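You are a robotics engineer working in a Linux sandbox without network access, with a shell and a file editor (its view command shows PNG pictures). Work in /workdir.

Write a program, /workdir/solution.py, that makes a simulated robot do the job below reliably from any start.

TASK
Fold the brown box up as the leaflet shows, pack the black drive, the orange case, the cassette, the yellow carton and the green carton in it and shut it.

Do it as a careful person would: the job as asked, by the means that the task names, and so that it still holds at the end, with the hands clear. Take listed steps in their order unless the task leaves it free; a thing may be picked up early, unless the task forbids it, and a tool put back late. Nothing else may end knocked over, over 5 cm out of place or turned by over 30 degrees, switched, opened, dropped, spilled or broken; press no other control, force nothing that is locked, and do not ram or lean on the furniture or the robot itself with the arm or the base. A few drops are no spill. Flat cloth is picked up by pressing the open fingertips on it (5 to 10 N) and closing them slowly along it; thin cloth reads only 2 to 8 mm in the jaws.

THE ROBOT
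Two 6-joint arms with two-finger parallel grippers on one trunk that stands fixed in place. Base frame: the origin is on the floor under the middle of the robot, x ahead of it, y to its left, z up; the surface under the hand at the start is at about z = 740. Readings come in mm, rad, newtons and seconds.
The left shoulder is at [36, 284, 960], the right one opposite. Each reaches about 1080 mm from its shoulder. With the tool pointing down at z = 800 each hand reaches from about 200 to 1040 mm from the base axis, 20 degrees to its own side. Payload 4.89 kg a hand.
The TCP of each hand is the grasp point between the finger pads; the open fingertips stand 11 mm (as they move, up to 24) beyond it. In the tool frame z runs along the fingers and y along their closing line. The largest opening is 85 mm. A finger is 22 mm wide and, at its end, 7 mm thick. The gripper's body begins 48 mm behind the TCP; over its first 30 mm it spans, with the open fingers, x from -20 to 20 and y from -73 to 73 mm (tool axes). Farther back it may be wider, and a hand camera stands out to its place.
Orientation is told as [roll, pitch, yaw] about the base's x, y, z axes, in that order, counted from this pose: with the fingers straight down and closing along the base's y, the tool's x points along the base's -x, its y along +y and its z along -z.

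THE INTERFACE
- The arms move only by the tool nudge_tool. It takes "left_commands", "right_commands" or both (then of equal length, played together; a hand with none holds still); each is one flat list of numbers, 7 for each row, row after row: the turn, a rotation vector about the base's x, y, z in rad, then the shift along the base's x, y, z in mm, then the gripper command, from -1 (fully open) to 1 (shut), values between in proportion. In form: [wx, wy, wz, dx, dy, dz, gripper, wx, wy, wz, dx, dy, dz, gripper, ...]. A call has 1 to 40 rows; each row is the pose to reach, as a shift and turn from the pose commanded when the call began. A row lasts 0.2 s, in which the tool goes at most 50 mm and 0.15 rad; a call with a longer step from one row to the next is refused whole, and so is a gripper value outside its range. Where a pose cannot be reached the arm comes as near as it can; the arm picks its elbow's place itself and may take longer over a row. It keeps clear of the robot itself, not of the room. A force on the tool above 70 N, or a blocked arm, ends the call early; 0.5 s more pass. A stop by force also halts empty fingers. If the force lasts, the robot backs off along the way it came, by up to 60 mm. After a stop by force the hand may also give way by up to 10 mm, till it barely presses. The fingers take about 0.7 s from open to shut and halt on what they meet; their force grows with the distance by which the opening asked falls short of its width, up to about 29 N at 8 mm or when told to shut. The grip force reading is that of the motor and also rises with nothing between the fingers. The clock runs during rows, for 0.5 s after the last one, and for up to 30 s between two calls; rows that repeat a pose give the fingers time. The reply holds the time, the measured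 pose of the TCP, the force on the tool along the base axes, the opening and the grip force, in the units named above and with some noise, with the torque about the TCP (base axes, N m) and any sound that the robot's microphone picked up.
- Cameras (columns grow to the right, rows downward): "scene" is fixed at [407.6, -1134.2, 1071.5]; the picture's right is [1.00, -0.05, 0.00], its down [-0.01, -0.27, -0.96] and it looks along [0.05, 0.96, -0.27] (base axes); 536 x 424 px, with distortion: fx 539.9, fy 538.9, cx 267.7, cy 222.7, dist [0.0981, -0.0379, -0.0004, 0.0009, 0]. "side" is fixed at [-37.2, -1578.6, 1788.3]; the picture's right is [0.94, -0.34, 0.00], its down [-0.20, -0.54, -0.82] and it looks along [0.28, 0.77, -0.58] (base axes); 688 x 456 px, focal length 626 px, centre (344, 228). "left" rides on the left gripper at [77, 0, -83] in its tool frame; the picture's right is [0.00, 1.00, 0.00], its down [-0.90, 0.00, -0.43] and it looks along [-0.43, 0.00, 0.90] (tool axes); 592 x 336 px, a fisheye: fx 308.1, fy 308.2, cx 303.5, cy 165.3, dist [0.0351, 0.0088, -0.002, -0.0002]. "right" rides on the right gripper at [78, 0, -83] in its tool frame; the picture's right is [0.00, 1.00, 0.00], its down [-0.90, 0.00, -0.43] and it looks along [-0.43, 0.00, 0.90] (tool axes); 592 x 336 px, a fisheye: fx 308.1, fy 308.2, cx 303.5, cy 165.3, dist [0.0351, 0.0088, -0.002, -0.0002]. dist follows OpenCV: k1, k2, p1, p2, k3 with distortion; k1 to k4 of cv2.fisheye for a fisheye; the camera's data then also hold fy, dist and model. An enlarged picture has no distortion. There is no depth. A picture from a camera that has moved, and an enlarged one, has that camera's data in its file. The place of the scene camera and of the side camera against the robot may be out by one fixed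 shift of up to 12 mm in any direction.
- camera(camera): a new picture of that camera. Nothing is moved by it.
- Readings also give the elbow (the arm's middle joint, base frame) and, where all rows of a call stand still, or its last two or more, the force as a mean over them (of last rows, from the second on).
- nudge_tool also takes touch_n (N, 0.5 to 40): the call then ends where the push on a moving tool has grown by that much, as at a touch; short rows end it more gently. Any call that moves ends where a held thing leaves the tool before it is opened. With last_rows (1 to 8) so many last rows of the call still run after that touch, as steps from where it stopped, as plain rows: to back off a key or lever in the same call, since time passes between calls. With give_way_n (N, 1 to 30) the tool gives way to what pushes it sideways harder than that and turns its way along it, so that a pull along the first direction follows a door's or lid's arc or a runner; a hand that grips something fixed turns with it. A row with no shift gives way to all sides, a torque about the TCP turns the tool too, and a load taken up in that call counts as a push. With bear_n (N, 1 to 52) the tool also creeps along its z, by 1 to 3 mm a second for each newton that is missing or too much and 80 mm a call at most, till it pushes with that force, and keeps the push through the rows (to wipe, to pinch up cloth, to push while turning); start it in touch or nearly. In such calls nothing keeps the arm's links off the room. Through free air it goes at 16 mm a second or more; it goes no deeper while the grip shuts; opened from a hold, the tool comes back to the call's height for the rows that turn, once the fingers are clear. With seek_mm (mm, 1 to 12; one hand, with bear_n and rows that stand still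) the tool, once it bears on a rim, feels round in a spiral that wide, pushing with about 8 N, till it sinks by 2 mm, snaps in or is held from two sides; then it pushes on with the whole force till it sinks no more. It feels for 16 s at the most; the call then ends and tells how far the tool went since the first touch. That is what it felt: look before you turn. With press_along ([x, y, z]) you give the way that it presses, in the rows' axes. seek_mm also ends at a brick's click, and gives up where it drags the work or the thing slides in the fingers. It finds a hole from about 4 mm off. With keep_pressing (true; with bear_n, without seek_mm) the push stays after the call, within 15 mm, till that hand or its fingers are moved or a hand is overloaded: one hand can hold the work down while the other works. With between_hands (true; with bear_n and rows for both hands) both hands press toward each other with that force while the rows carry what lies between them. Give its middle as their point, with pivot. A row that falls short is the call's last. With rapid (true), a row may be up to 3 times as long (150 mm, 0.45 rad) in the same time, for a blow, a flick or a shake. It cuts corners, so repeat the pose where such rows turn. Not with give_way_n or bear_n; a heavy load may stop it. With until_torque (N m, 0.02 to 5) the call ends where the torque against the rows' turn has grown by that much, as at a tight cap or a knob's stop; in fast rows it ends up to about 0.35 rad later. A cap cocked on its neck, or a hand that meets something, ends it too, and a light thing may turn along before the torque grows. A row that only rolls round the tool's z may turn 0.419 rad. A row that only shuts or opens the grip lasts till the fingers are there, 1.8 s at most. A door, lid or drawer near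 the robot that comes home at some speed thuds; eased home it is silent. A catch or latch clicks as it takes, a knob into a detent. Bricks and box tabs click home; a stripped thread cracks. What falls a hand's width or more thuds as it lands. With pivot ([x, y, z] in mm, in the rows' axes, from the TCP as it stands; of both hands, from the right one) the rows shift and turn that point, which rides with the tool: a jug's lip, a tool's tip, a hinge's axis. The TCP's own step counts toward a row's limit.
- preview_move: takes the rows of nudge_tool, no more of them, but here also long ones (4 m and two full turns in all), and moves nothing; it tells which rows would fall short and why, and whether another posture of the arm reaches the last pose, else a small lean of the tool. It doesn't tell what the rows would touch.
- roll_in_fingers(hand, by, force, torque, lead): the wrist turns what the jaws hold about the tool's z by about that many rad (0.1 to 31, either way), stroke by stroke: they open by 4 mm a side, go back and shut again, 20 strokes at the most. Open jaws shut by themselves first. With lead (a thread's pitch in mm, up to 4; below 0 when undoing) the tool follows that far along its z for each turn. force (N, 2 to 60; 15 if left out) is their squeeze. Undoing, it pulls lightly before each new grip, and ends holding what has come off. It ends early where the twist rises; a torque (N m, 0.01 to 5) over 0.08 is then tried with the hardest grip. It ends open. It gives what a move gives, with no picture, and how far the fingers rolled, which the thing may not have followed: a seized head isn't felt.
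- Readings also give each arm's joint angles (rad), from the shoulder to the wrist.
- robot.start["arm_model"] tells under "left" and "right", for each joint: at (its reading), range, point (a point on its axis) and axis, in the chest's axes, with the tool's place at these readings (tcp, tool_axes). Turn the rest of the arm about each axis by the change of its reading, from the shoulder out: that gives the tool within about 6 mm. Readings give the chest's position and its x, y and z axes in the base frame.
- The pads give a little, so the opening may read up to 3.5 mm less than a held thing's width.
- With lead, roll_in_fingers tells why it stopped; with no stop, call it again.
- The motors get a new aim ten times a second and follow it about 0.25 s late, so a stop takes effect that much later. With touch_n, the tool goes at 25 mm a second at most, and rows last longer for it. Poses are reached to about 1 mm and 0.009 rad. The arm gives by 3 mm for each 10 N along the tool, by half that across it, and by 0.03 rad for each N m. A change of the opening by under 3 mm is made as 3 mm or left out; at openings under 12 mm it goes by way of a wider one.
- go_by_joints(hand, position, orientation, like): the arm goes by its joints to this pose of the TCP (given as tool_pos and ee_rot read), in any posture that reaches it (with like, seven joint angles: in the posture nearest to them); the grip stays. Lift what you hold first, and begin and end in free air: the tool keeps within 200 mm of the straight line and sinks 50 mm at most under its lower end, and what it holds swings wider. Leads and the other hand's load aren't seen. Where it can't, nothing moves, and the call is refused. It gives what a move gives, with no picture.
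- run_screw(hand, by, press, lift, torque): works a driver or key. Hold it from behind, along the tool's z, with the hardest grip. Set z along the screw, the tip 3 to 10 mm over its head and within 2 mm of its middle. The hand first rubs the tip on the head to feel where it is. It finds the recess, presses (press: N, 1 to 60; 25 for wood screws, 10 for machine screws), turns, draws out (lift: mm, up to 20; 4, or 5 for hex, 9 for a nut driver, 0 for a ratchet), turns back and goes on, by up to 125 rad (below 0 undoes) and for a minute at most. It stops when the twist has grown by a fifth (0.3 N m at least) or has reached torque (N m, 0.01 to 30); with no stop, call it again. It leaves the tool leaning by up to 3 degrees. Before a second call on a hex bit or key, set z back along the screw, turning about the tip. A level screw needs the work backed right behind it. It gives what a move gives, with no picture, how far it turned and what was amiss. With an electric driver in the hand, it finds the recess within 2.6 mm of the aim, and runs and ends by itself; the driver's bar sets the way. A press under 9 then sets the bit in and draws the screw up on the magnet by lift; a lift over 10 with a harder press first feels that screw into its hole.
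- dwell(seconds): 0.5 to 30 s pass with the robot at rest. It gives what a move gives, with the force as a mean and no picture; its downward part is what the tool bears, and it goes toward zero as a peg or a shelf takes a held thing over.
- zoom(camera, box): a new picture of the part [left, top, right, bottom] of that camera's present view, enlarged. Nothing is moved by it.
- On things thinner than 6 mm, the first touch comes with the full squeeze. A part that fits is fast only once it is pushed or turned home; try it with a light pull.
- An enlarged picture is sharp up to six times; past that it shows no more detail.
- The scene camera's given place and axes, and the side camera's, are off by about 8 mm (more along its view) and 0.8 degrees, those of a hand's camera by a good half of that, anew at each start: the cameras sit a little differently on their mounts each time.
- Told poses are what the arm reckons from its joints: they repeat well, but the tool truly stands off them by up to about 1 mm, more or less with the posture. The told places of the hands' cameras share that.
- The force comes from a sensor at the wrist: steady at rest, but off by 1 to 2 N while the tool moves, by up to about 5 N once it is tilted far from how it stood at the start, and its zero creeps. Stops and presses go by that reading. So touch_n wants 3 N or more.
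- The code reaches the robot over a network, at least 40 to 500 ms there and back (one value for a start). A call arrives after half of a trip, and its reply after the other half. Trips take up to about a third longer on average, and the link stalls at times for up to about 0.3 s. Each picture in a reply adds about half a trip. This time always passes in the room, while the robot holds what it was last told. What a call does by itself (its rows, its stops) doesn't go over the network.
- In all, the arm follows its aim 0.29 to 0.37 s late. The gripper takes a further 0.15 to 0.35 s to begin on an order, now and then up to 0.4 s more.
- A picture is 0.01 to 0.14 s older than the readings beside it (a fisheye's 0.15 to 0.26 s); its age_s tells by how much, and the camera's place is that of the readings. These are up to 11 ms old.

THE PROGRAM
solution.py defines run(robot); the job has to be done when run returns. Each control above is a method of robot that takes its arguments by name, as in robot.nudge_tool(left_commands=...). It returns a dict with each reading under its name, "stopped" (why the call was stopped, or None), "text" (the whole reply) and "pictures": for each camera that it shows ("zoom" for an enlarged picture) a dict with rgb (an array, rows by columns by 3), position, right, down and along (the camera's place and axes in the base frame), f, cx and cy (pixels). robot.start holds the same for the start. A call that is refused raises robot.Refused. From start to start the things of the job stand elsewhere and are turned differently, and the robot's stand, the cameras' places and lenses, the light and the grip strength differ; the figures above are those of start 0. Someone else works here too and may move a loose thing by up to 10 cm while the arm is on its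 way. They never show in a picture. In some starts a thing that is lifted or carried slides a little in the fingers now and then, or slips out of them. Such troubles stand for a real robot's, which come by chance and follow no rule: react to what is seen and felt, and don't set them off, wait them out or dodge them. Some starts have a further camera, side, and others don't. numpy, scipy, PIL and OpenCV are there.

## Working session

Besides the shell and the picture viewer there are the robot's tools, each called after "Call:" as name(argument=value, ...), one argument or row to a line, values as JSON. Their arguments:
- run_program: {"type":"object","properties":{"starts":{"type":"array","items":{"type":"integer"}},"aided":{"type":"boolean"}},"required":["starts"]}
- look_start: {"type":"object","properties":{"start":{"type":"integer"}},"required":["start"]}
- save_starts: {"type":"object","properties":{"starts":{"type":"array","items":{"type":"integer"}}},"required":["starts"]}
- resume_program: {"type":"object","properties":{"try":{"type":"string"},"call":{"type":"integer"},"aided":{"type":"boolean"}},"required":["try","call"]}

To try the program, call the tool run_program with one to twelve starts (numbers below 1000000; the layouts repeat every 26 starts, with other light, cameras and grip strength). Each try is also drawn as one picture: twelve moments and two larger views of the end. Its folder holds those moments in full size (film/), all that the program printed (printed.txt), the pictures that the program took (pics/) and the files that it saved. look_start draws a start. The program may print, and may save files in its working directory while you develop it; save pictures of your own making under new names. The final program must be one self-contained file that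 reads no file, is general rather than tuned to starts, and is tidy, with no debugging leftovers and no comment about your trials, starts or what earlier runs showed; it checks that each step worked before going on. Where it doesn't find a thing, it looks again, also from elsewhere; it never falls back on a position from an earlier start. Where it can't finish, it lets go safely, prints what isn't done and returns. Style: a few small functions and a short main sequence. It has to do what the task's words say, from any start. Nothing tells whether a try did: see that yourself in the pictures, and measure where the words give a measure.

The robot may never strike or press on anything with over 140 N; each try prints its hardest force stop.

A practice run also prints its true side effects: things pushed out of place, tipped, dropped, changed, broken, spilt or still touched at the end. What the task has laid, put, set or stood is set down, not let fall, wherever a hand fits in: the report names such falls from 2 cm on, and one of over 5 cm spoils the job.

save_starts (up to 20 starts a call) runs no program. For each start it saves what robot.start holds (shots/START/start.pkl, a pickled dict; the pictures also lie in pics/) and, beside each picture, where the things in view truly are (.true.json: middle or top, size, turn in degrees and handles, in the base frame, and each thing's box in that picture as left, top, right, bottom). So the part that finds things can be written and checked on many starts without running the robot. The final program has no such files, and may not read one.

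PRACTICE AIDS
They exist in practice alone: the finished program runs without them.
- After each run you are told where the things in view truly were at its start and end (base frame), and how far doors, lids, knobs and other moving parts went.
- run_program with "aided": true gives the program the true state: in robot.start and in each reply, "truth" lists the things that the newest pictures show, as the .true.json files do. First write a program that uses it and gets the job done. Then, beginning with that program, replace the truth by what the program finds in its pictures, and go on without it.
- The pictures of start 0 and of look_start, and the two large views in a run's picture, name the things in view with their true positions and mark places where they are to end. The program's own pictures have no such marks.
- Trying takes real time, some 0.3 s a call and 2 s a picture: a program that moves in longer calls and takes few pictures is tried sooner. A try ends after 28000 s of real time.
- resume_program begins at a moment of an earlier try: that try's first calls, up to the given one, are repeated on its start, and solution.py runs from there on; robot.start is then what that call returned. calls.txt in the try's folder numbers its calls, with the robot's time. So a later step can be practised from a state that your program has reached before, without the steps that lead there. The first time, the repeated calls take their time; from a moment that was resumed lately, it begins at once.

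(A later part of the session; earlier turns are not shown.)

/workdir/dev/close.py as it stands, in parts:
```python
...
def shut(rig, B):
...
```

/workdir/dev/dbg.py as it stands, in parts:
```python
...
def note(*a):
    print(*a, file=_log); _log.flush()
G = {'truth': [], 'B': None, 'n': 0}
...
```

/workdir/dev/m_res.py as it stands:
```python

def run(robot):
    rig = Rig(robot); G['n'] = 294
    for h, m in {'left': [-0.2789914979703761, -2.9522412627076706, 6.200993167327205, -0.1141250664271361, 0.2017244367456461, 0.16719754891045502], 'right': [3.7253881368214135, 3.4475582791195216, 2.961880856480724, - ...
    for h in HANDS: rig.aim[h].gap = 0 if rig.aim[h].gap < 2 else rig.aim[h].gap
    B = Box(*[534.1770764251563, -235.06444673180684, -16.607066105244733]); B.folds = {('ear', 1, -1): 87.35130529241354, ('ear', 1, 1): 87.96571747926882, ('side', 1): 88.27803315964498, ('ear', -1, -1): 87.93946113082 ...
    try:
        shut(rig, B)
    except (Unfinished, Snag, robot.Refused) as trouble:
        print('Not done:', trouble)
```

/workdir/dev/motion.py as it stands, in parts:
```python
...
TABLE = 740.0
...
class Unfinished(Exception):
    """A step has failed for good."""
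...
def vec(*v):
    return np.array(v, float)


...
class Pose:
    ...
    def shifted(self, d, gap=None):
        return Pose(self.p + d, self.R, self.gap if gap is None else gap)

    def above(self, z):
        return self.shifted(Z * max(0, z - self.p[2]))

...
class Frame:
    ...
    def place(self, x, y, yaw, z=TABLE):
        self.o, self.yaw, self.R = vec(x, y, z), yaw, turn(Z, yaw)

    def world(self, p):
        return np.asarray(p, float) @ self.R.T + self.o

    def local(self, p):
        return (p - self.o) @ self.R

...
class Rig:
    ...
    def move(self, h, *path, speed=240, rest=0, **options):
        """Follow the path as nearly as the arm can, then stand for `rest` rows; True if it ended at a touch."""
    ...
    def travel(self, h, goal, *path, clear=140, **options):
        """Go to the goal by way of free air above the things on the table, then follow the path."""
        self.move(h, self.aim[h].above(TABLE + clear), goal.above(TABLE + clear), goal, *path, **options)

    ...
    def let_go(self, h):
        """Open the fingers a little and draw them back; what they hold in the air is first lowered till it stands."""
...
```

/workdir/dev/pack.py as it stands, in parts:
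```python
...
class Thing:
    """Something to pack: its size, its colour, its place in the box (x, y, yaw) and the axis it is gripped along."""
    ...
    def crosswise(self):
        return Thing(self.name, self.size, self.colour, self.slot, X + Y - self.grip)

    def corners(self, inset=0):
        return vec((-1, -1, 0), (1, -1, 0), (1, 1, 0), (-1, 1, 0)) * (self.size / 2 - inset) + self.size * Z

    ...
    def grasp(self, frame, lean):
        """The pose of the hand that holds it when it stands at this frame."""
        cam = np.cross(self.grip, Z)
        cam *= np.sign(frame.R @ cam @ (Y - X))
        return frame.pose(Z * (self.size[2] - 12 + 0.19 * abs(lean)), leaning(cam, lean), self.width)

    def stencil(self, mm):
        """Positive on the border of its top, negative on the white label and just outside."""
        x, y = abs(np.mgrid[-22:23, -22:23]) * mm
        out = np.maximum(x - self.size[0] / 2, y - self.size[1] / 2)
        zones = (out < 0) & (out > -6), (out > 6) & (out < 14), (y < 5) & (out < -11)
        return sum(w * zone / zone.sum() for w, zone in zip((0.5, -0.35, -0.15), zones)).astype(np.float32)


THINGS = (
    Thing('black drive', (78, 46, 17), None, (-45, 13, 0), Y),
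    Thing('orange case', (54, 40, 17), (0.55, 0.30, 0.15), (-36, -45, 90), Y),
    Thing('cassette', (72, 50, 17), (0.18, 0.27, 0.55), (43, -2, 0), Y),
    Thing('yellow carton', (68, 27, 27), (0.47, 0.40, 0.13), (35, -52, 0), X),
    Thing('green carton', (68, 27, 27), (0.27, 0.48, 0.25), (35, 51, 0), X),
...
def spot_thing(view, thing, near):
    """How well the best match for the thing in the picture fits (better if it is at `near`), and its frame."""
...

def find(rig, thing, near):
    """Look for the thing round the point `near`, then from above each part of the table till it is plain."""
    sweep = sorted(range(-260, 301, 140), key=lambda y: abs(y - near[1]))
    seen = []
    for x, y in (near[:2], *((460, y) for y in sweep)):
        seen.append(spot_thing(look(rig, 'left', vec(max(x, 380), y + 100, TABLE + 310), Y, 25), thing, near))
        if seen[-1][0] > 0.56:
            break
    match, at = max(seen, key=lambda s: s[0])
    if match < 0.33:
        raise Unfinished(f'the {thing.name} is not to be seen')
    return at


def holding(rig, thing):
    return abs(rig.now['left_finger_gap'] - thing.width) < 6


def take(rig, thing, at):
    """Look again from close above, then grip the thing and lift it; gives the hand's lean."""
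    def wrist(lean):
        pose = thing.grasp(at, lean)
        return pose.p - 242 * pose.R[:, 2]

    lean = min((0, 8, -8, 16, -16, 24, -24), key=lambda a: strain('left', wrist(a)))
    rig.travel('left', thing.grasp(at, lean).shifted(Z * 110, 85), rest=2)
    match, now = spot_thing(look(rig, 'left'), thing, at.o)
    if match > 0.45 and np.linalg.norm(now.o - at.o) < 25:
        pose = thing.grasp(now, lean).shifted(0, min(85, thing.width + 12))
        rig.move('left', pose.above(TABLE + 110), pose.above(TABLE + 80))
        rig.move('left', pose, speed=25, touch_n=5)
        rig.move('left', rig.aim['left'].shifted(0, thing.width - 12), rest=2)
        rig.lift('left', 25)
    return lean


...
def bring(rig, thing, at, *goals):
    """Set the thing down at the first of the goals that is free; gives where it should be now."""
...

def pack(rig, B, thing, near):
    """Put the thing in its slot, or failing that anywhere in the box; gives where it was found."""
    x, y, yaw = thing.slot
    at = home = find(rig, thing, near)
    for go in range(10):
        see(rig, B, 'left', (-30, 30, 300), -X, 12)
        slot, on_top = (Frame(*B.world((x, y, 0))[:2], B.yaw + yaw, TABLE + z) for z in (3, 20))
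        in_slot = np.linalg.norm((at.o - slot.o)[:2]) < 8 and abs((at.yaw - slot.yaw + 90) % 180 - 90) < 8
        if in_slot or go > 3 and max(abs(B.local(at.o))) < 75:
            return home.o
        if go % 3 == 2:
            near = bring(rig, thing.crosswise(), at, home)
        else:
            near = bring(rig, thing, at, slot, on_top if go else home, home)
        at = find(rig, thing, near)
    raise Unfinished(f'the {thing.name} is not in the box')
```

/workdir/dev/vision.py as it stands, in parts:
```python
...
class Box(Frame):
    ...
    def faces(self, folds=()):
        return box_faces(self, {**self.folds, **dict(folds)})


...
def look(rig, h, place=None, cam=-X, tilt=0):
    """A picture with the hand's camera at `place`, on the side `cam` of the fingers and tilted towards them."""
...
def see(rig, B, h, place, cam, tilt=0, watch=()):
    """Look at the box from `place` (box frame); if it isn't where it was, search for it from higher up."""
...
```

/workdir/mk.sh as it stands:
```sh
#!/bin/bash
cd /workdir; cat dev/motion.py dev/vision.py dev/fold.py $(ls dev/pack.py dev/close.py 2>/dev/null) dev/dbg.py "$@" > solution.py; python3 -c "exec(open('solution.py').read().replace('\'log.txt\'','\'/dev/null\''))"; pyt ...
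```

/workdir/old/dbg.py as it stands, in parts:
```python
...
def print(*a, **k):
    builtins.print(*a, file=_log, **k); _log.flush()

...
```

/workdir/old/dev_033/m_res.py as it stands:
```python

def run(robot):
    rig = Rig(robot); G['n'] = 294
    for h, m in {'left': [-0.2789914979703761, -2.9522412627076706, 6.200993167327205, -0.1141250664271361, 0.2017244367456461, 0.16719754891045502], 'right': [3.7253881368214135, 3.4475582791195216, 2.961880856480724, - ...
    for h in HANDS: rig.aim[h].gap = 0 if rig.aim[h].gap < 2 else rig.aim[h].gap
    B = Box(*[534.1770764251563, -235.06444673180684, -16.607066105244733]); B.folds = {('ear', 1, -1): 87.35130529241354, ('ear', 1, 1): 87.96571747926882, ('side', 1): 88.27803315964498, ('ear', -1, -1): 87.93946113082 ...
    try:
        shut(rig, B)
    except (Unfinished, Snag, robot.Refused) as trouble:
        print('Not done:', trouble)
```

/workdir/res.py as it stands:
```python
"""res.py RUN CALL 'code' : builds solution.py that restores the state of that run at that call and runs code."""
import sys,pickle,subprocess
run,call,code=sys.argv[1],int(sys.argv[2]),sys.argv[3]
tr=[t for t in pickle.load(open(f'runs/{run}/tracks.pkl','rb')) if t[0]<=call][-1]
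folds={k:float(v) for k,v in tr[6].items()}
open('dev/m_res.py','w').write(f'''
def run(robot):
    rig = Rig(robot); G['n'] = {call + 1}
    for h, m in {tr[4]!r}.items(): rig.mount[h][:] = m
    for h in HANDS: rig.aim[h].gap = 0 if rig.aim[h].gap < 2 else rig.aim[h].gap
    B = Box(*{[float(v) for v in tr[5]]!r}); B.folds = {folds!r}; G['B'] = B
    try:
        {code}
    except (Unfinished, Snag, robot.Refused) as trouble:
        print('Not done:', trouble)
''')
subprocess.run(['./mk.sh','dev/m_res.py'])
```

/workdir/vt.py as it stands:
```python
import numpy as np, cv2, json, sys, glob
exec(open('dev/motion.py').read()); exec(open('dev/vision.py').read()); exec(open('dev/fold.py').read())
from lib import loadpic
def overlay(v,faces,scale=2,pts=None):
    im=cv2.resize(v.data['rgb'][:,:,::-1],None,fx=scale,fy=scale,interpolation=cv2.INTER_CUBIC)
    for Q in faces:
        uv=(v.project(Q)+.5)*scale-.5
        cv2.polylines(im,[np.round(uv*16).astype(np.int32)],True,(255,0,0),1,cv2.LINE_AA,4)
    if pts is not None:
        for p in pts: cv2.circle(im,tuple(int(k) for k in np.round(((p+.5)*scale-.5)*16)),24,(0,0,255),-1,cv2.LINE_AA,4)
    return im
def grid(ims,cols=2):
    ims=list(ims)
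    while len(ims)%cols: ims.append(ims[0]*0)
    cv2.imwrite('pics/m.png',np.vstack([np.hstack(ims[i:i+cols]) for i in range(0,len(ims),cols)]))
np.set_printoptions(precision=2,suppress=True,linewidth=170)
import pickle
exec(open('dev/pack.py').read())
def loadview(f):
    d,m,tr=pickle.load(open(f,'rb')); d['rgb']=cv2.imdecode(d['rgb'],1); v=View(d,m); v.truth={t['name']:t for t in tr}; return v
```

```bash
cd /workdir && grep -E "SPOT|SEE" runs/034_start32/log.txt | tail -28 | cut -c1-60 | awk '{printf "%s %s %s | ", $1,$2,$3}'; echo; cat > dev/m_drop.py <<'E'

_lower = lower
def lower(rig, thing, frame, lean):
    if DROPS.get(thing.name):
        x, y, yaw = DROPS[thing.name].pop(0); B = G['B']
        pose = thing.grasp(Frame(*B.world((x, y, 0))[:2], B.yaw + yaw), lean).shifted(0, rig.aim['left'].gap).above(TABLE + 100)
        rig.travel('left', pose, clear=100, speed=160, rest=1)
        rig.move('left', pose.shifted(0, 85), rest=4); rig.move('left', pose, rest=3)
        note('  DROPPED', thing.name)
    return _lower(rig, thing, frame, lean)
def rest_of_job(rig, B, first):
    near = B.world((0, 300, 0))
    for thing in THINGS[first:]:
        near = pack(rig, B, thing, near)
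    shut(rig, B)
E
cat > drop.sh <<'E'
#!/bin/bash
# drop.sh RUN CALL FIRST 'DROPS dict'
cd /workdir; python3 res.py $1 $2 "rest_of_job(rig, B, $3)"; echo "DROPS = $4" > dev/m_d.py; ./mk.sh dev/m_d.py dev/m_drop.py dev/m_res.py
E
chmod +x drop.sh
```

```text
SPOT#227 black drive | SEE#229 0.95 [] | SPOT#231 orange case | SEE#233 0.97 [] | SPOT#235 orange case | SPOT#245 orange case | SEE#247 0.95 [] | SPOT#249 cassette q0.00 | SPOT#251 cassette q0.00 | SPOT#253 cassette q0.00 | SPOT#255 cassette q0.86 | SEE#257 0.95 [] | SPOT#259 cassette q0.93 | SPOT#269 cassette q1.01 | SEE#271 0.97 [] | SPOT#273 yellow carton | SEE#275 0.95 [] | SPOT#277 yellow carton | SPOT#287 yellow carton | SEE#289 0.96 [] | SPOT#291 green carton | SEE#293 0.97 [] | SPOT#295 green carton | SPOT#305 green carton | SEE#307 0.95 [] | SEE#309 0.98 [] | SEE#317 0.99 [] | SEE#333 0.95 ['li'] | 
```

```bash
cd /workdir && ./drop.sh 034_start32 247 2 "{'cassette': [(30, 78, 10)], 'yellow carton': [(-20, 0, 30)], 'green carton': [(0, 100, 60)]}"; tail -5 solution.py
```

```text
    B = Box(*[539.3682476299078, -232.9114179790036, -17.594462910827605]); B.folds = {('ear', 1, -1): 87.42373270672881, ('ear', 1, 1): 88.0000000000031, ('side', 1): 88.21111521966147, ('ear', -1, -1): 87.97341834807905, ('ear', -1, 1): 87.99999999999767, ('side', -1): 89.31413742245591, 'rim': 89.92418622807263, 'inner': 90.0, 'front': 88.07088587942069, ('wing', 1): 90.66252858809524, ('wing', -1): 87.16216811729416, 'flap': 48.5622056873794, 'lid': 1.2856079812813495, 'back': 25.034708000513998}; G['B'] = B
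    try:
        rest_of_job(rig, B, 2)
    except (Unfinished, Snag, robot.Refused) as trouble:
        print('Not done:', trouble)
```

Call:
resume_program(
  try="034_start32",
  call=247,
  aided=true,
)

```text
start 32: the program ran to its end; ended at 607 s after 29 calls; force stops 0; side effects: rushes tape was dropped, not set down; cassette was let fall 6 cm into its place; picture: runs/035_start32/film.png
truly, at the start (base frame, mm): brown box middle [517.0, -314.0, 741.0], turned 146.0 degrees; black drive middle [379.0, 166.0, 752.0], turned 15.0 degrees; brown box inside top [516.0, -316.0, 743.0], turned 146.0 degrees; orange case middle [457.0, 195.0, 752.0], turned 7.0 degrees; cassette middle [484.0, 47.0, 752.0], turned 14.0 degrees; yellow carton middle [402.0, 30.0, 757.0], turned 8.0 degrees; green carton middle [450.0, 118.0, 757.0], turned 104.0 degrees; box leaflet middle [825.0, -438.0, 873.0], turned -109.0 degrees; brown box left side middle [619.0, -382.0, 741.0], turned to 0.0 degrees (shut 90.0, open 0.0); brown box left front ear middle [681.0, -288.0, 741.0], turned to -0.0 degrees (shut 90.0, open 0.0); brown box left back ear middle [557.0, -475.0, 741.0], turned to 0.0 degrees (shut 90.0, open 0.0); brown box front wall middle [579.0, -221.0, 741.0], turned to -0.0 degrees (shut 90.0, open 0.0); brown box wall top middle [595.0, -196.0, 741.0], turned to -0.0 degrees (shut 90.0, open 0.0); red audio lead middle [661.0, 268.0, 746.0]; green audio lead middle [661.0, 224.0, 746.0]; blue audio lead middle [661.0, 312.0, 746.0]
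truly, at the end (base frame, mm): brown box middle [540.0, -233.0, 741.0], turned 162.0 degrees; black drive middle [504.0, -207.0, 751.0], turned 72.0 degrees; brown box inside top [539.0, -235.0, 743.0], turned 162.0 degrees; orange case middle [491.0, -265.0, 751.0], turned -17.0 degrees; cassette middle [593.0, -185.0, 768.0], turned -113.0 degrees; yellow carton middle [402.0, 30.0, 757.0], turned 8.0 degrees; green carton middle [450.0, 118.0, 757.0], turned 104.0 degrees; brown box right side middle [448.0, -204.0, 767.0], turned to 89.6 degrees (shut 90.0, open 0.0); brown box lid flap middle [455.0, -504.0, 858.0], turned to 46.8 degrees (shut 90.0, open 0.0); brown box right back ear middle [450.0, -293.0, 767.0], turned to 88.2 degrees (shut 90.0, open 0.0); brown box wall top middle [565.0, -154.0, 793.0], turned to 88.2 degrees (shut 90.0, open 0.0); brown box right lid wing middle [392.0, -396.0, 819.0], turned to 88.4 degrees (shut 90.0, open 0.0); brown box right front ear middle [501.0, -134.0, 767.0], turned to 89.6 degrees (shut 90.0, open 0.0); brown box inner wall middle [564.0, -157.0, 768.0], turned to 91.0 degrees (shut 90.0, open 0.0); brown box front wall middle [566.0, -151.0, 767.0], turned to 89.4 degrees (shut 90.0, open 0.0); brown box back wall middle [507.0, -338.0, 752.0], turned to 23.6 degrees (shut 90.0, open 0.0)
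truly, parts that move: brown box left side turns from 90 (shut) to 0 (open) degrees: 0 at the start, 0 to 155.4 on the way, 89.7 at the end; brown box left front ear turns from 90 (shut) to 0 (open) degrees: -0 at the start, -60.2 to 149.4 on the way, 89.6 at the end; brown box left back ear turns from 90 (shut) to 0 (open) degrees: 0 at the start, -60.2 to 150.1 on the way, 86.6 at the end; brown box front wall turns from 90 (shut) to 0 (open) degrees: -0 at the start, -0.1 to 90.5 on the way, 89.4 at the end; brown box wall top turns from 90 (shut) to 0 (open) degrees: -0 at the start, -0 to 95.1 on the way, 88.2 at the end; brown box inner wall turns from 90 (shut) to 0 (open) degrees: -0 at the start, -0 to 153.8 on the way, 91 at the end; brown box back wall turns from 90 (shut) to 0 (open) degrees: -0 at the start, -1.7 to 23.6 on the way, 23.6 at the end; brown box left lid wing turns from 90 (shut) to 0 (open) degrees: 0 at the start, 0 to 159.4 on the way, 92.6 at the end
Not done: the cassette is not to be seen
```

```bash
cd /workdir; grep -E "SPOT|DROP" runs/035_start32/log.txt | cut -c1-130; cat > t_sh.py <<'E'
exec(open('vt.py').read())
ims=[]
for f in sys.argv[2:]:
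    v=loadview(f); th=next(t for t in THINGS if t.name[:3]==f[-7:-4]); q,at=spot_thing(v,th,Z*0)
    im=overlay(v,th.faces(at)[:1],1); cv2.putText(im,f'{q:.2f} {f[-15:-4]}',(3,18),0,.6,(0,0,255),2); ims.append(im)
grid(ims,int(sys.argv[1]))
E
python3 t_sh.py 2 $(ls runs/035_start32/view*cas.pkl | tail -6 | head -4)
```

```text
  SPOT#250 cassette q0.84 0.86 0.74  err [1.2 2. ] 0.3 z752 tilt 0
  SPOT#254 cassette q0.90 0.75 0.89  err [-0.3  2.4] -0.1 z752 tilt 0
  DROPPED cassette
  SPOT#266 cassette q-0.35 0.18 0.00 NOT FOUND err [-58.  137.5] -61.0 z768 tilt 90
  SPOT#268 cassette q-0.35 0.19 0.00 NOT FOUND err [-95.5 122.5] 23.0 z768 tilt 90
  SPOT#270 cassette q0.26 0.26 0.64 NOT FOUND err [120.2 503.3] 19.4 z768 tilt 90
  SPOT#272 cassette q-0.35 0.31 0.30 NOT FOUND err [ 14.4 -36.4] 7.0 z768 tilt 90
  SPOT#274 cassette q0.00 0.32 0.36 NOT FOUND err [163.  497.1] 10.7 z768 tilt 90
  SPOT#276 cassette q-0.35 0.32 0.46 NOT FOUND err [ 17.1 -17.6] 8.5 z768 tilt 90
```

View /workdir/pics/m.png

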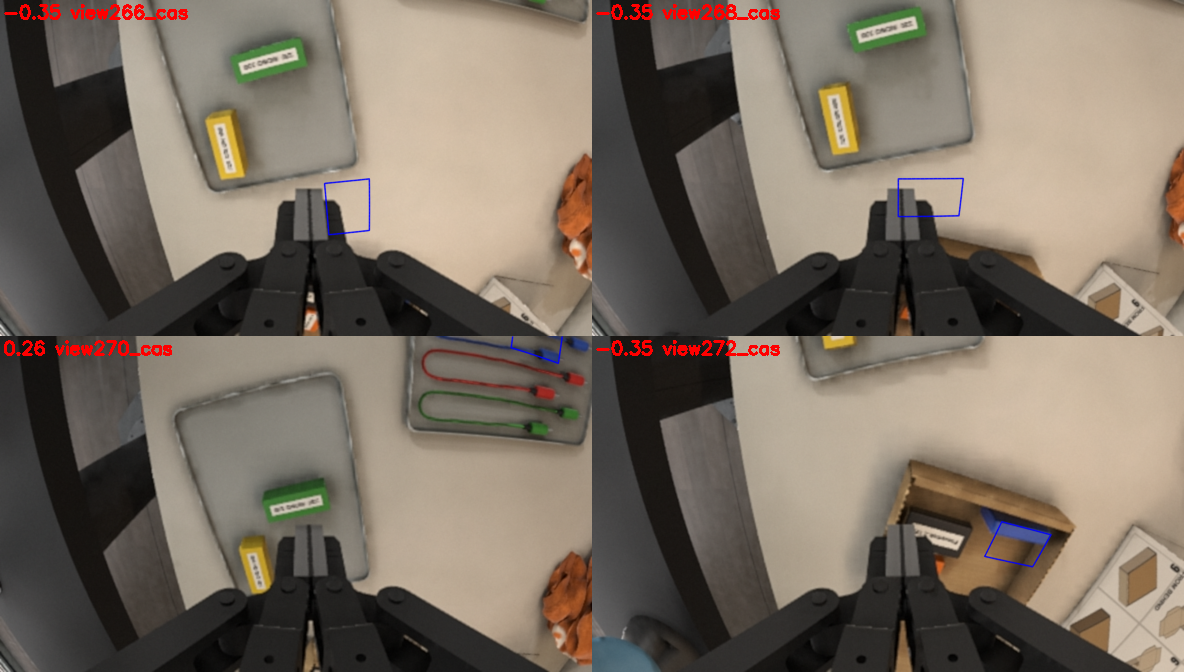

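```bash
cd /workdir && ./drop.sh 034_start32 247 2 "{'cassette': [(-180, 280, 10)], 'yellow carton': [(-20, 0, 30)], 'green carton': [(0, 100, 60)]}"
```

```text
(no output)
```

Call:
resume_program(
  try="034_start32",
  call=247,
  aided=true,
)

```text
start 32: the program ran to its end; ended at 874 s after 169 calls; force stops 0; side effects: none; picture: runs/036_start32/film.png
truly, at the start (base frame, mm): brown box middle [517.0, -314.0, 741.0], turned 146.0 degrees; black drive middle [379.0, 166.0, 752.0], turned 15.0 degrees; brown box inside top [516.0, -316.0, 743.0], turned 146.0 degrees; orange case middle [457.0, 195.0, 752.0], turned 7.0 degrees; cassette middle [484.0, 47.0, 752.0], turned 14.0 degrees; yellow carton middle [402.0, 30.0, 757.0], turned 8.0 degrees; green carton middle [450.0, 118.0, 757.0], turned 104.0 degrees; box leaflet middle [825.0, -438.0, 873.0], turned -109.0 degrees; brown box left side middle [619.0, -382.0, 741.0], turned to 0.0 degrees (shut 90.0, open 0.0); brown box left front ear middle [681.0, -288.0, 741.0], turned to -0.0 degrees (shut 90.0, open 0.0); brown box left back ear middle [557.0, -475.0, 741.0], turned to 0.0 degrees (shut 90.0, open 0.0); brown box front wall middle [579.0, -221.0, 741.0], turned to -0.0 degrees (shut 90.0, open 0.0); brown box wall top middle [595.0, -196.0, 741.0], turned to -0.0 degrees (shut 90.0, open 0.0); red audio lead middle [661.0, 268.0, 746.0]; green audio lead middle [661.0, 224.0, 746.0]; blue audio lead middle [661.0, 312.0, 746.0]
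truly, at the end (base frame, mm): brown box middle [541.0, -231.0, 741.0], turned 163.0 degrees; black drive middle [505.0, -206.0, 751.0], turned 73.0 degrees; brown box inside top [541.0, -233.0, 743.0], turned 163.0 degrees; orange case middle [495.0, -263.0, 751.0], turned -17.0 degrees; cassette middle [580.0, -247.0, 751.0], turned 73.0 degrees; yellow carton middle [560.0, -286.0, 756.0], turned 72.0 degrees; green carton middle [588.0, -196.0, 756.0], turned 73.0 degrees; brown box back wall middle [515.0, -315.0, 767.0], turned to 87.5 degrees (shut 90.0, open 0.0); brown box lid middle [539.0, -238.0, 792.0], turned to 92.6 degrees (shut 90.0, open 0.0); brown box right back ear middle [451.0, -291.0, 767.0], turned to 89.4 degrees (shut 90.0, open 0.0); brown box left back ear middle [582.0, -331.0, 767.0], turned to 89.4 degrees (shut 90.0, open 0.0); brown box right lid wing middle [452.0, -208.0, 773.0], turned to 88.0 degrees (shut 90.0, open 0.0); brown box left lid wing middle [627.0, -262.0, 773.0], turned to 91.7 degrees (shut 90.0, open 0.0); brown box right side middle [449.0, -203.0, 767.0], turned to 89.6 degrees (shut 90.0, open 0.0); brown box left side middle [634.0, -260.0, 767.0], turned to 89.6 degrees (shut 90.0, open 0.0); brown box wall top middle [566.0, -152.0, 793.0], turned to 88.0 degrees (shut 90.0, open 0.0)
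truly, parts that move: brown box left side turns from 90 (shut) to 0 (open) degrees: 0 at the start, 0 to 89.7 on the way, 89.6 at the end; brown box left front ear turns from 90 (shut) to 0 (open) degrees: -0 at the start, -0 to -0 on the way, -0 at the end; brown box left back ear turns from 90 (shut) to 0 (open) degrees: 0 at the start, 0 to 90.1 on the way, 89.4 at the end; brown box front wall turns from 90 (shut) to 0 (open) degrees: -0 at the start, -0 to 89.4 on the way, 89.4 at the end; brown box wall top turns from 90 (shut) to 0 (open) degrees: -0 at the start, -0 to 88.2 on the way, 88 at the end; brown box inner wall turns from 90 (shut) to 0 (open) degrees: 91 at the start, 91 to 91.4 on the way, 91.4 at the end; brown box lid flap turns from 90 (shut) to 0 (open) degrees: 46.8 at the start, 46.6 to 100.7 on the way, 86.9 at the end; brown box right side turns from 90 (shut) to 0 (open) degrees: 89.6 at the start, 89.6 to 89.6 on the way, 89.6 at the end
```

```bash
cd /workdir; grep -E "SPOT|DROP| bring |STOP" runs/036_start32/log.txt | awk '/ bring /{n++; if(n%2) next} {print}' | cut -c1-125
```

```text
  SPOT#250 cassette q0.83 0.89 0.73  err [1.  2.1] -0.6 z752 tilt 0
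  SPOT#254 cassette q0.90 0.75 0.89  err [-0.2  2. ] -0.1 z752 tilt 0
  DROPPED cassette
#264 589s bring L [ 43.   -2.5 139.3] F[-0.2  0.3  0. ] g46  thing [-170.9  255.9   12. ] yaw 35 tilt 0
  SPOT#266 cassette q0.91 0.91 0.90  err [-0.3  2.1] -0.7 z752 tilt 0
  SPOT#270 cassette q0.87 0.72 0.89  err [-1.5  0.8] -0.8 z752 tilt 0
    STOP stopped in row 10 (left hand): the force on the tool changed by as much as was asked; the commanded pose now lies on
#276 610s bring L [-173.4  257.1  116.2] F[ 0.8  0.5 -0.4] g46  thing [-171.3  256.    12. ] yaw 35 tilt 0
  SPOT#278 cassette q1.05 0.90 0.84  err [-0.4  1.9] -0.5 z752 tilt 0
  SPOT#282 cassette q0.95 0.82 0.70  err [-0.5  1.9] -0.3 z752 tilt 0
    STOP stopped in row 11 (left hand): the force on the tool changed by as much as was asked; the commanded pose now lies on
#288 631s bring L [-172.2  257.5  119.3] F[ 0.7  0.7 -1.5] g68  thing [-161.4  261.1   12. ] yaw 31 tilt 0
  SPOT#290 cassette q1.06 0.91 0.83  err [0.2 1.3] -0.3 z752 tilt 0
  SPOT#294 cassette q0.87 0.72 0.89  err [-1.   0.2] -0.4 z752 tilt 0
#302 658s bring L [42.6 -2.1 80.3] F[ 0.8  0.5 -0.7] g59  thing [44.3 -1.8 11. ] yaw -0 tilt 0
  SPOT#304 cassette q0.99 0.84 0.86  err [-0.2  1.6] -0.1 z751 tilt 0
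  SPOT#308 yellow carton q0.48 0.48 0.97 NOT FOUND err [0.2 0.5] -36.7 z757 tilt 90
  SPOT#310 yellow carton q0.57 0.57 0.85 NOT FOUND err [-0.1  0.3] -36.9 z757 tilt 90
  SPOT#314 yellow carton q0.78 0.63 1.00  err [-0.3 -0.1] -36.9 z757 tilt 90
  DROPPED yellow carton
#324 699s bring L [ 34.  -52.2 148.6] F[ 0.9 -0.1  0.3] g64  thing [-20.8   0.7  33. ] yaw 58 tilt 90
  SPOT#326 yellow carton q-0.35 0.20 0.00 NOT FOUND err [-75. 191.] -40.0 z773 tilt 90
  SPOT#328 yellow carton q-0.35 0.19 0.00 NOT FOUND err [-25.  178.5] -40.0 z773 tilt 90
  SPOT#330 yellow carton q-0.35 0.19 0.00 NOT FOUND err [-117.5  319.4] -39.4 z773 tilt 90
  SPOT#332 yellow carton q-0.25 0.25 0.26 NOT FOUND err [12.9 10.4] 84.2 z773 tilt 90
  SPOT#334 yellow carton q-0.15 0.46 0.53 NOT FOUND err [183.7 582.9] -39.6 z773 tilt 90
  SPOT#336 yellow carton q0.54 0.54 0.75 NOT FOUND err [ 6.  -3.7] -25.9 z773 tilt 90
  SPOT#340 yellow carton q0.69 0.54 0.49  err [ 4.4 -4.6] -27.9 z773 tilt 90
#348 741s bring L [ 34.4 -51.7  90.8] F[ 0.8  0.8 -0.1] g77  thing [ 34.  -47.2  16. ] yaw -2 tilt 90
  SPOT#350 yellow carton q0.65 0.50 0.72  err [-1.6  0. ] -1.4 z756 tilt 90
  SPOT#354 green carton q0.84 0.84 1.00  err [0.8 0.9] -0.4 z757 tilt 0
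  SPOT#358 green carton q1.06 0.91 1.00  err [0.6 1.2] -0.7 z757 tilt 0
  DROPPED green carton
#368 779s bring L [ 35.1  51.1 149.3] F[ 0.3 -0.2 -0.4] g64  thing [  6.9 181.2  13. ] yaw 97 tilt 180
  SPOT#370 green carton q-0.25 0.47 0.47 NOT FOUND err [101.6 284.6] -78.7 z753 tilt 180
  SPOT#372 green carton q0.00 0.48 0.51 NOT FOUND err [149.4 285.4] -73.4 z753 tilt 180
  SPOT#374 green carton q0.60 0.60 0.74 NOT FOUND err [-2.4  4.2] 3.5 z753 tilt 180
  SPOT#378 green carton q0.73 0.58 0.68  err [-2.1  1.5] -0.7 z753 tilt 180
    STOP stopped in row 13 (left hand): the force on the tool changed by as much as was asked; the commanded pose now lies on
#386 812s bring L [34.9 50.9 94. ] F[ 0.2 -0.   0. ] g77  thing [34.8 47.8 16. ] yaw 1 tilt 180
  SPOT#388 green carton q0.73 0.58 0.82  err [-0.3  0.1] -0.6 z756 tilt 180
    STOP stopped in row 12 (left hand): the held thing left the tool; the commanded pose is now the measured one
```

```bash
cd /workdir && python3 - <<'E'
p='dev/pack.py'; s=open(p).read()
s=s.replace("""    def corners(self, inset=0):""","""    def upended(self):
        \"\"\"The ways it may stand on a narrow face after a fall.\"\"\"
        sizes = self.size[[0, 2, 1]], self.size[[1, 2, 0]]
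        return [Thing(self.name, size, self.colour, self.slot, X) for size in sizes]

    def corners(self, inset=0):""")
s=s.replace("return sum(w * zone / zone.sum() for w, zone","return sum(w * zone / max(zone.sum(), 1) for w, zone")
old=s[s.index("def find("):s.index("def holding(")]
s=s.replace(old,'''def find(rig, thing, near):
    """Look for the thing round the point `near`, then all over the table; gives how it stands, and its frame."""
    sweep, views = sorted(range(-260, 301, 140), key=lambda y: abs(y - near[1])), []
    for x, y in (near[:2], *((460, y) for y in sweep)):
        views.append(look(rig, 'left', vec(max(x, 380), y + 100, TABLE + 310), Y, 25))
        match, at = spot_thing(views[-1], thing, near)
        if match > 0.56:
            return thing, at
    seen = [(*spot_thing(view, shape, near), shape) for view in views for shape in (thing, *thing.upended())]
    match, at, shape = max(seen, key=lambda s: s[0] + 0.15 * (s[2] is thing))
    if match < 0.35:
        raise Unfinished(f'the {thing.name} is not to be seen')
    return shape, at


''')
s=s.replace("rig.move('left', pose.above(TABLE + 110), pose.above(TABLE + 80))","rig.move('left', pose.shifted(Z * 80), pose.shifted(Z * 50))")
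s=s.replace("clear=100, speed=160","clear=83 + thing.size[2], speed=160")
i=s.index("def pack(")
s=s[:i]+'''def lay_flat(rig, thing, at, home):
    """Set an upended thing down aslant at `home`, so that it settles on its broad face; gives that place."""
    with suppress(Snag):
        take(rig, thing, at)
        if holding(rig, thing):
            lower(rig, thing, Frame(*home.o[:2], home.yaw, TABLE - 35), -55)
    rig.let_go('left')
    return home.o


def pack(rig, B, thing, near):
    """Put the thing in its slot, or failing that anywhere in the box; gives where it was found."""
    x, y, yaw = thing.slot
    shape, home = find(rig, thing, near)
    at = home
    for go in range(10):
        see(rig, B, 'left', (-30, 30, 300), -X, 12)
        slot, on_top = (Frame(*B.world((x, y, 0))[:2], B.yaw + yaw, TABLE + z) for z in (3, 20))
        in_slot = np.linalg.norm((at.o - slot.o)[:2]) < 8 and abs((at.yaw - slot.yaw + 90) % 180 - 90) < 8
        if shape is not thing:
            near = lay_flat(rig, shape, at, home)
        elif in_slot or go > 3 and max(abs(B.local(at.o))) < 75:
            return home.o
        elif go % 3 == 2:
            near = bring(rig, thing.crosswise(), at, home)
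        else:
            near = bring(rig, thing, at, slot, on_top if go else home, home)
        shape, at = find(rig, thing, near)
    raise Unfinished(f'the {thing.name} is not in the box')
'''
open(p,'w').write(s)
E
cat > t_up.py <<'E'
exec(open('vt.py').read())
for f in sys.argv[1:]:
    v=loadview(f); th=next(t for t in THINGS if t.name[:3]==f[-7:-4]); t=v.truth.get(th.name)
    print(f[5:-4],t and t['tilt'],*[f"{q:5.2f}/{np.linalg.norm(at.o[:2]-t['centre'][:2]) if t else 999:3.0f}" for q,at in (spot_thing(v,s,Z*0) for s in (th,*th.upended()))])
E
python3 t_up.py $(ls runs/035_start32/view*cas.pkl | tail -6) $(ls runs/036_start32/view3[0-7]*{yel,gre}.pkl) runs/034_start45/view*{bla,ora}.pkl
```

```text
035_start32/view266_cas 90 -0.35/149 -0.35/165 -0.35/189
035_start32/view268_cas 90 -0.35/155 -0.35/187 -0.35/194
035_start32/view270_cas 90  0.26/517  0.25/506  0.26/514
035_start32/view272_cas 90 -0.35/ 39  0.59/  1  0.56/ 22
035_start32/view274_cas 90  0.00/523  0.31/526  0.27/524
035_start32/view276_cas 90 -0.35/ 24  0.60/  0  0.55/  4
036_start32/view308_yel 90  0.48/  1  0.48/  1  0.41/ 30
036_start32/view310_yel 90  0.57/  0  0.57/  0  0.41/ 18
036_start32/view314_yel 90  0.63/  0  0.63/  0  0.30/ 23
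036_start32/view326_yel 90 -0.35/205 -0.35/205 -0.35/276
036_start32/view328_yel 90 -0.35/180 -0.35/180 -0.35/202
036_start32/view330_yel 90 -0.35/340 -0.35/340 -0.35/340
036_start32/view332_yel 90 -0.25/ 17 -0.25/ 17  0.30/ 26
036_start32/view334_yel 90 -0.15/611 -0.15/611  0.15/609
036_start32/view336_yel 90  0.54/  7  0.54/  7  0.45/ 14
036_start32/view340_yel 90  0.54/  6  0.54/  6  0.39/ 20
036_start32/view350_yel 90  0.50/  2  0.50/  2  0.41/ 18
036_start32/view354_gre 0  0.84/  1  0.84/  1  0.17/ 11
036_start32/view358_gre 0  0.91/  1  0.91/  1  0.30/ 24
036_start32/view370_gre 180 -0.25/302 -0.25/302  0.28/295
036_start32/view372_gre 180  0.00/322  0.00/322  0.06/301
036_start32/view374_gre 180  0.60/  5  0.60/  5  0.36/ 30
036_start32/view378_gre 180  0.58/  3  0.58/  3  0.34/ 25
034_start45/view221_bla 0  0.76/  1 -0.11/ 34  0.37/ 51
034_start45/view225_bla 0  0.54/  1  0.00/261 -0.25/244
034_start45/view235_bla 0  0.82/  3  0.21/257  0.15/229
034_start45/view239_ora 0  0.00/324  0.00/312  0.00/288
034_start45/view241_ora 0  0.00/410  0.00/307  0.00/287
034_start45/view243_ora 0  0.66/  0  0.00/316  0.00/289
034_start45/view247_ora 0  0.53/  0 -0.33/ 20 -0.28/ 16
034_start45/view257_ora 0  0.59/  2  0.07/ 17  0.34/ 24
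```

```bash
cd /workdir && ls && cat dev/pack.py && cat drop.sh
```

```text
arms.py
dev
drop.sh
dry.py
lib.py
mk.sh
mont.py
old
pics
plot_lay.py
res.py
runs
shots
show.sh
solution.py
start0
summ.sh
t1.py
t2.py
t_false.py
t_false2.py
t_inner.py
t_item.py
t_item2.py
t_map.py
t_q.py
t_room.py
t_sh.py
t_show.py
t_shut.py
t_solid.py
t_th.py
t_track.py
t_up.py
t_view.py
tab.py
vt.py

# ---------------------------------------------------------------- packing

class Thing:
    """Something to pack: its size, its colour, its place in the box (x, y, yaw) and the axis it is gripped along."""

    def __init__(self, name, size, colour, slot, grip):
        self.name, self.size, self.colour, self.slot, self.grip = name, vec(*size), colour, slot, grip
        self.width = self.size @ grip

    def crosswise(self):
        return Thing(self.name, self.size, self.colour, self.slot, X + Y - self.grip)

    def upended(self):
        """The ways it may stand on a narrow face after a fall."""
        sizes = self.size[[0, 2, 1]], self.size[[1, 2, 0]]
        return [Thing(self.name, size, self.colour, self.slot, X) for size in sizes]

    def corners(self, inset=0):
        return vec((-1, -1, 0), (1, -1, 0), (1, 1, 0), (-1, 1, 0)) * (self.size / 2 - inset) + self.size * Z

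    def faces(self, frame):
        top, foot = self.corners(), self.corners() * (X + Y)
        sides = [(foot[i - 1], foot[i], top[i], top[i - 1]) for i in range(4)]
        return [frame.world(ring(face, 5)) for face in (top, *sides)]

    def grasp(self, frame, lean):
        """The pose of the hand that holds it when it stands at this frame."""
        cam = np.cross(self.grip, Z)
        cam *= np.sign(frame.R @ cam @ (Y - X))
        return frame.pose(Z * (self.size[2] - 12 + 0.19 * abs(lean)), leaning(cam, lean), self.width)

    def stencil(self, mm):
        """Positive on the border of its top, negative on the white label and just outside."""
        x, y = abs(np.mgrid[-22:23, -22:23]) * mm
        out = np.maximum(x - self.size[0] / 2, y - self.size[1] / 2)
        zones = (out < 0) & (out > -6), (out > 6) & (out < 14), (y < 5) & (out < -11)
        return sum(w * zone / max(zone.sum(), 1) for w, zone in zip((0.5, -0.35, -0.15), zones)).astype(np.float32)


THINGS = (
    Thing('black drive', (78, 46, 17), None, (-45, 13, 0), Y),
    Thing('orange case', (54, 40, 17), (0.55, 0.30, 0.15), (-36, -45, 90), Y),
    Thing('cassette', (72, 50, 17), (0.18, 0.27, 0.55), (43, -2, 0), Y),
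    Thing('yellow carton', (68, 27, 27), (0.47, 0.40, 0.13), (35, -52, 0), X),
    Thing('green carton', (68, 27, 27), (0.27, 0.48, 0.25), (35, 51, 0), X),
)


def spot_thing(view, thing, near):
    """How well the best match for the thing in the picture fits (better if it is at `near`), and its frame."""
    likeness = view.likeness(thing.colour)
    rough = cv2.dilate(likeness.clip(-1, 1), None) * ~view.own_fingers()
    score, place = search(view, rough, thing.stencil(2.5), TABLE + 3 + thing.size[2], 2.5, range(0, 180, 6))
    p, share = fit([view], [1.4 * likeness], lambda p: thing.faces(Frame(*p)),
                   [*place, TABLE + 3.5], [4, 4, 5, 0.5], (7, 4, 3))
    at, inside = Frame(*p), thing.corners(3)
    borders = view.project(at.world(np.linspace(inside, np.roll(inside, 1, 0), 9)))
    solid = pick(likeness.clip(-1, 1), borders, 0).mean(0).min()
    below = np.linalg.norm(p[:2] - view.data['position'][:2]) < 280
    return below * min(score, share + 0.1, solid + 0.65) + 0.15 * (np.linalg.norm(p[:2] - near[:2]) < 25), at


def find(rig, thing, near):
    """Look for the thing round the point `near`, then all over the table; gives how it stands, and its frame."""
    sweep, views = sorted(range(-260, 301, 140), key=lambda y: abs(y - near[1])), []
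    for x, y in (near[:2], *((460, y) for y in sweep)):
        views.append(look(rig, 'left', vec(max(x, 380), y + 100, TABLE + 310), Y, 25))
        match, at = spot_thing(views[-1], thing, near)
        if match > 0.56:
            return thing, at
    seen = [(*spot_thing(view, shape, near), shape) for view in views for shape in (thing, *thing.upended())]
    match, at, shape = max(seen, key=lambda s: s[0] + 0.15 * (s[2] is thing))
    if match < 0.35:
        raise Unfinished(f'the {thing.name} is not to be seen')
    return shape, at


def holding(rig, thing):
    return abs(rig.now['left_finger_gap'] - thing.width) < 6


def take(rig, thing, at):
    """Look again from close above, then grip the thing and lift it; gives the hand's lean."""
    def wrist(lean):
        pose = thing.grasp(at, lean)
        return pose.p - 242 * pose.R[:, 2]

    lean = min((0, 8, -8, 16, -16, 24, -24), key=lambda a: strain('left', wrist(a)))
    rig.travel('left', thing.grasp(at, lean).shifted(Z * 110, 85), rest=2)
    match, now = spot_thing(look(rig, 'left'), thing, at.o)
    if match > 0.45 and np.linalg.norm(now.o - at.o) < 25:
        pose = thing.grasp(now, lean).shifted(0, min(85, thing.width + 12))
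        rig.move('left', pose.shifted(Z * 80), pose.shifted(Z * 50))
        rig.move('left', pose, speed=25, touch_n=5)
        rig.move('left', rig.aim['left'].shifted(0, thing.width - 12), rest=2)
        rig.lift('left', 25)
    return lean


def lower(rig, thing, frame, lean):
    """Carry the thing to the frame and lower it till it stands; True unless it met something on the way down."""
    pose = thing.grasp(frame, lean).shifted(0, rig.aim['left'].gap)
    rig.travel('left', pose.shifted(Z * 62), clear=83 + thing.size[2], speed=160, rest=1)
    if holding(rig, thing):
        rig.move('left', pose, speed=25, touch_n=5)
    return rig.aim['left'].p[2] < pose.p[2] + 11


def bring(rig, thing, at, *goals):
    """Set the thing down at the first of the goals that is free; gives where it should be now."""
    with suppress(Snag):
        lean = take(rig, thing, at)
        at = next((goal for goal in goals if holding(rig, thing) and lower(rig, thing, goal, lean)), at)
    rig.let_go('left')
    return at.o


def lay_flat(rig, thing, at, home):
    """Set an upended thing down aslant at `home`, so that it settles on its broad face; gives that place."""
    with suppress(Snag):
        take(rig, thing, at)
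        if holding(rig, thing):
            lower(rig, thing, Frame(*home.o[:2], home.yaw, TABLE - 35), -55)
    rig.let_go('left')
    return home.o


def pack(rig, B, thing, near):
    """Put the thing in its slot, or failing that anywhere in the box; gives where it was found."""
    x, y, yaw = thing.slot
    shape, home = find(rig, thing, near)
    at = home
    for go in range(10):
        see(rig, B, 'left', (-30, 30, 300), -X, 12)
        slot, on_top = (Frame(*B.world((x, y, 0))[:2], B.yaw + yaw, TABLE + z) for z in (3, 20))
        in_slot = np.linalg.norm((at.o - slot.o)[:2]) < 8 and abs((at.yaw - slot.yaw + 90) % 180 - 90) < 8
        if shape is not thing:
            near = lay_flat(rig, shape, at, home)
        elif in_slot or go > 3 and max(abs(B.local(at.o))) < 75:
            return home.o
        elif go % 3 == 2:
            near = bring(rig, thing.crosswise(), at, home)
        else:
            near = bring(rig, thing, at, slot, on_top if go else home, home)
        shape, at = find(rig, thing, near)
    raise Unfinished(f'the {thing.name} is not in the box')
#!/bin/bash
# drop.sh RUN CALL FIRST 'DROPS dict'
cd /workdir; python3 res.py $1 $2 "rest_of_job(rig, B, $3)"; echo "DROPS = $4" > dev/m_d.py; ./mk.sh dev/m_d.py dev/m_drop.py dev/m_res.py
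```

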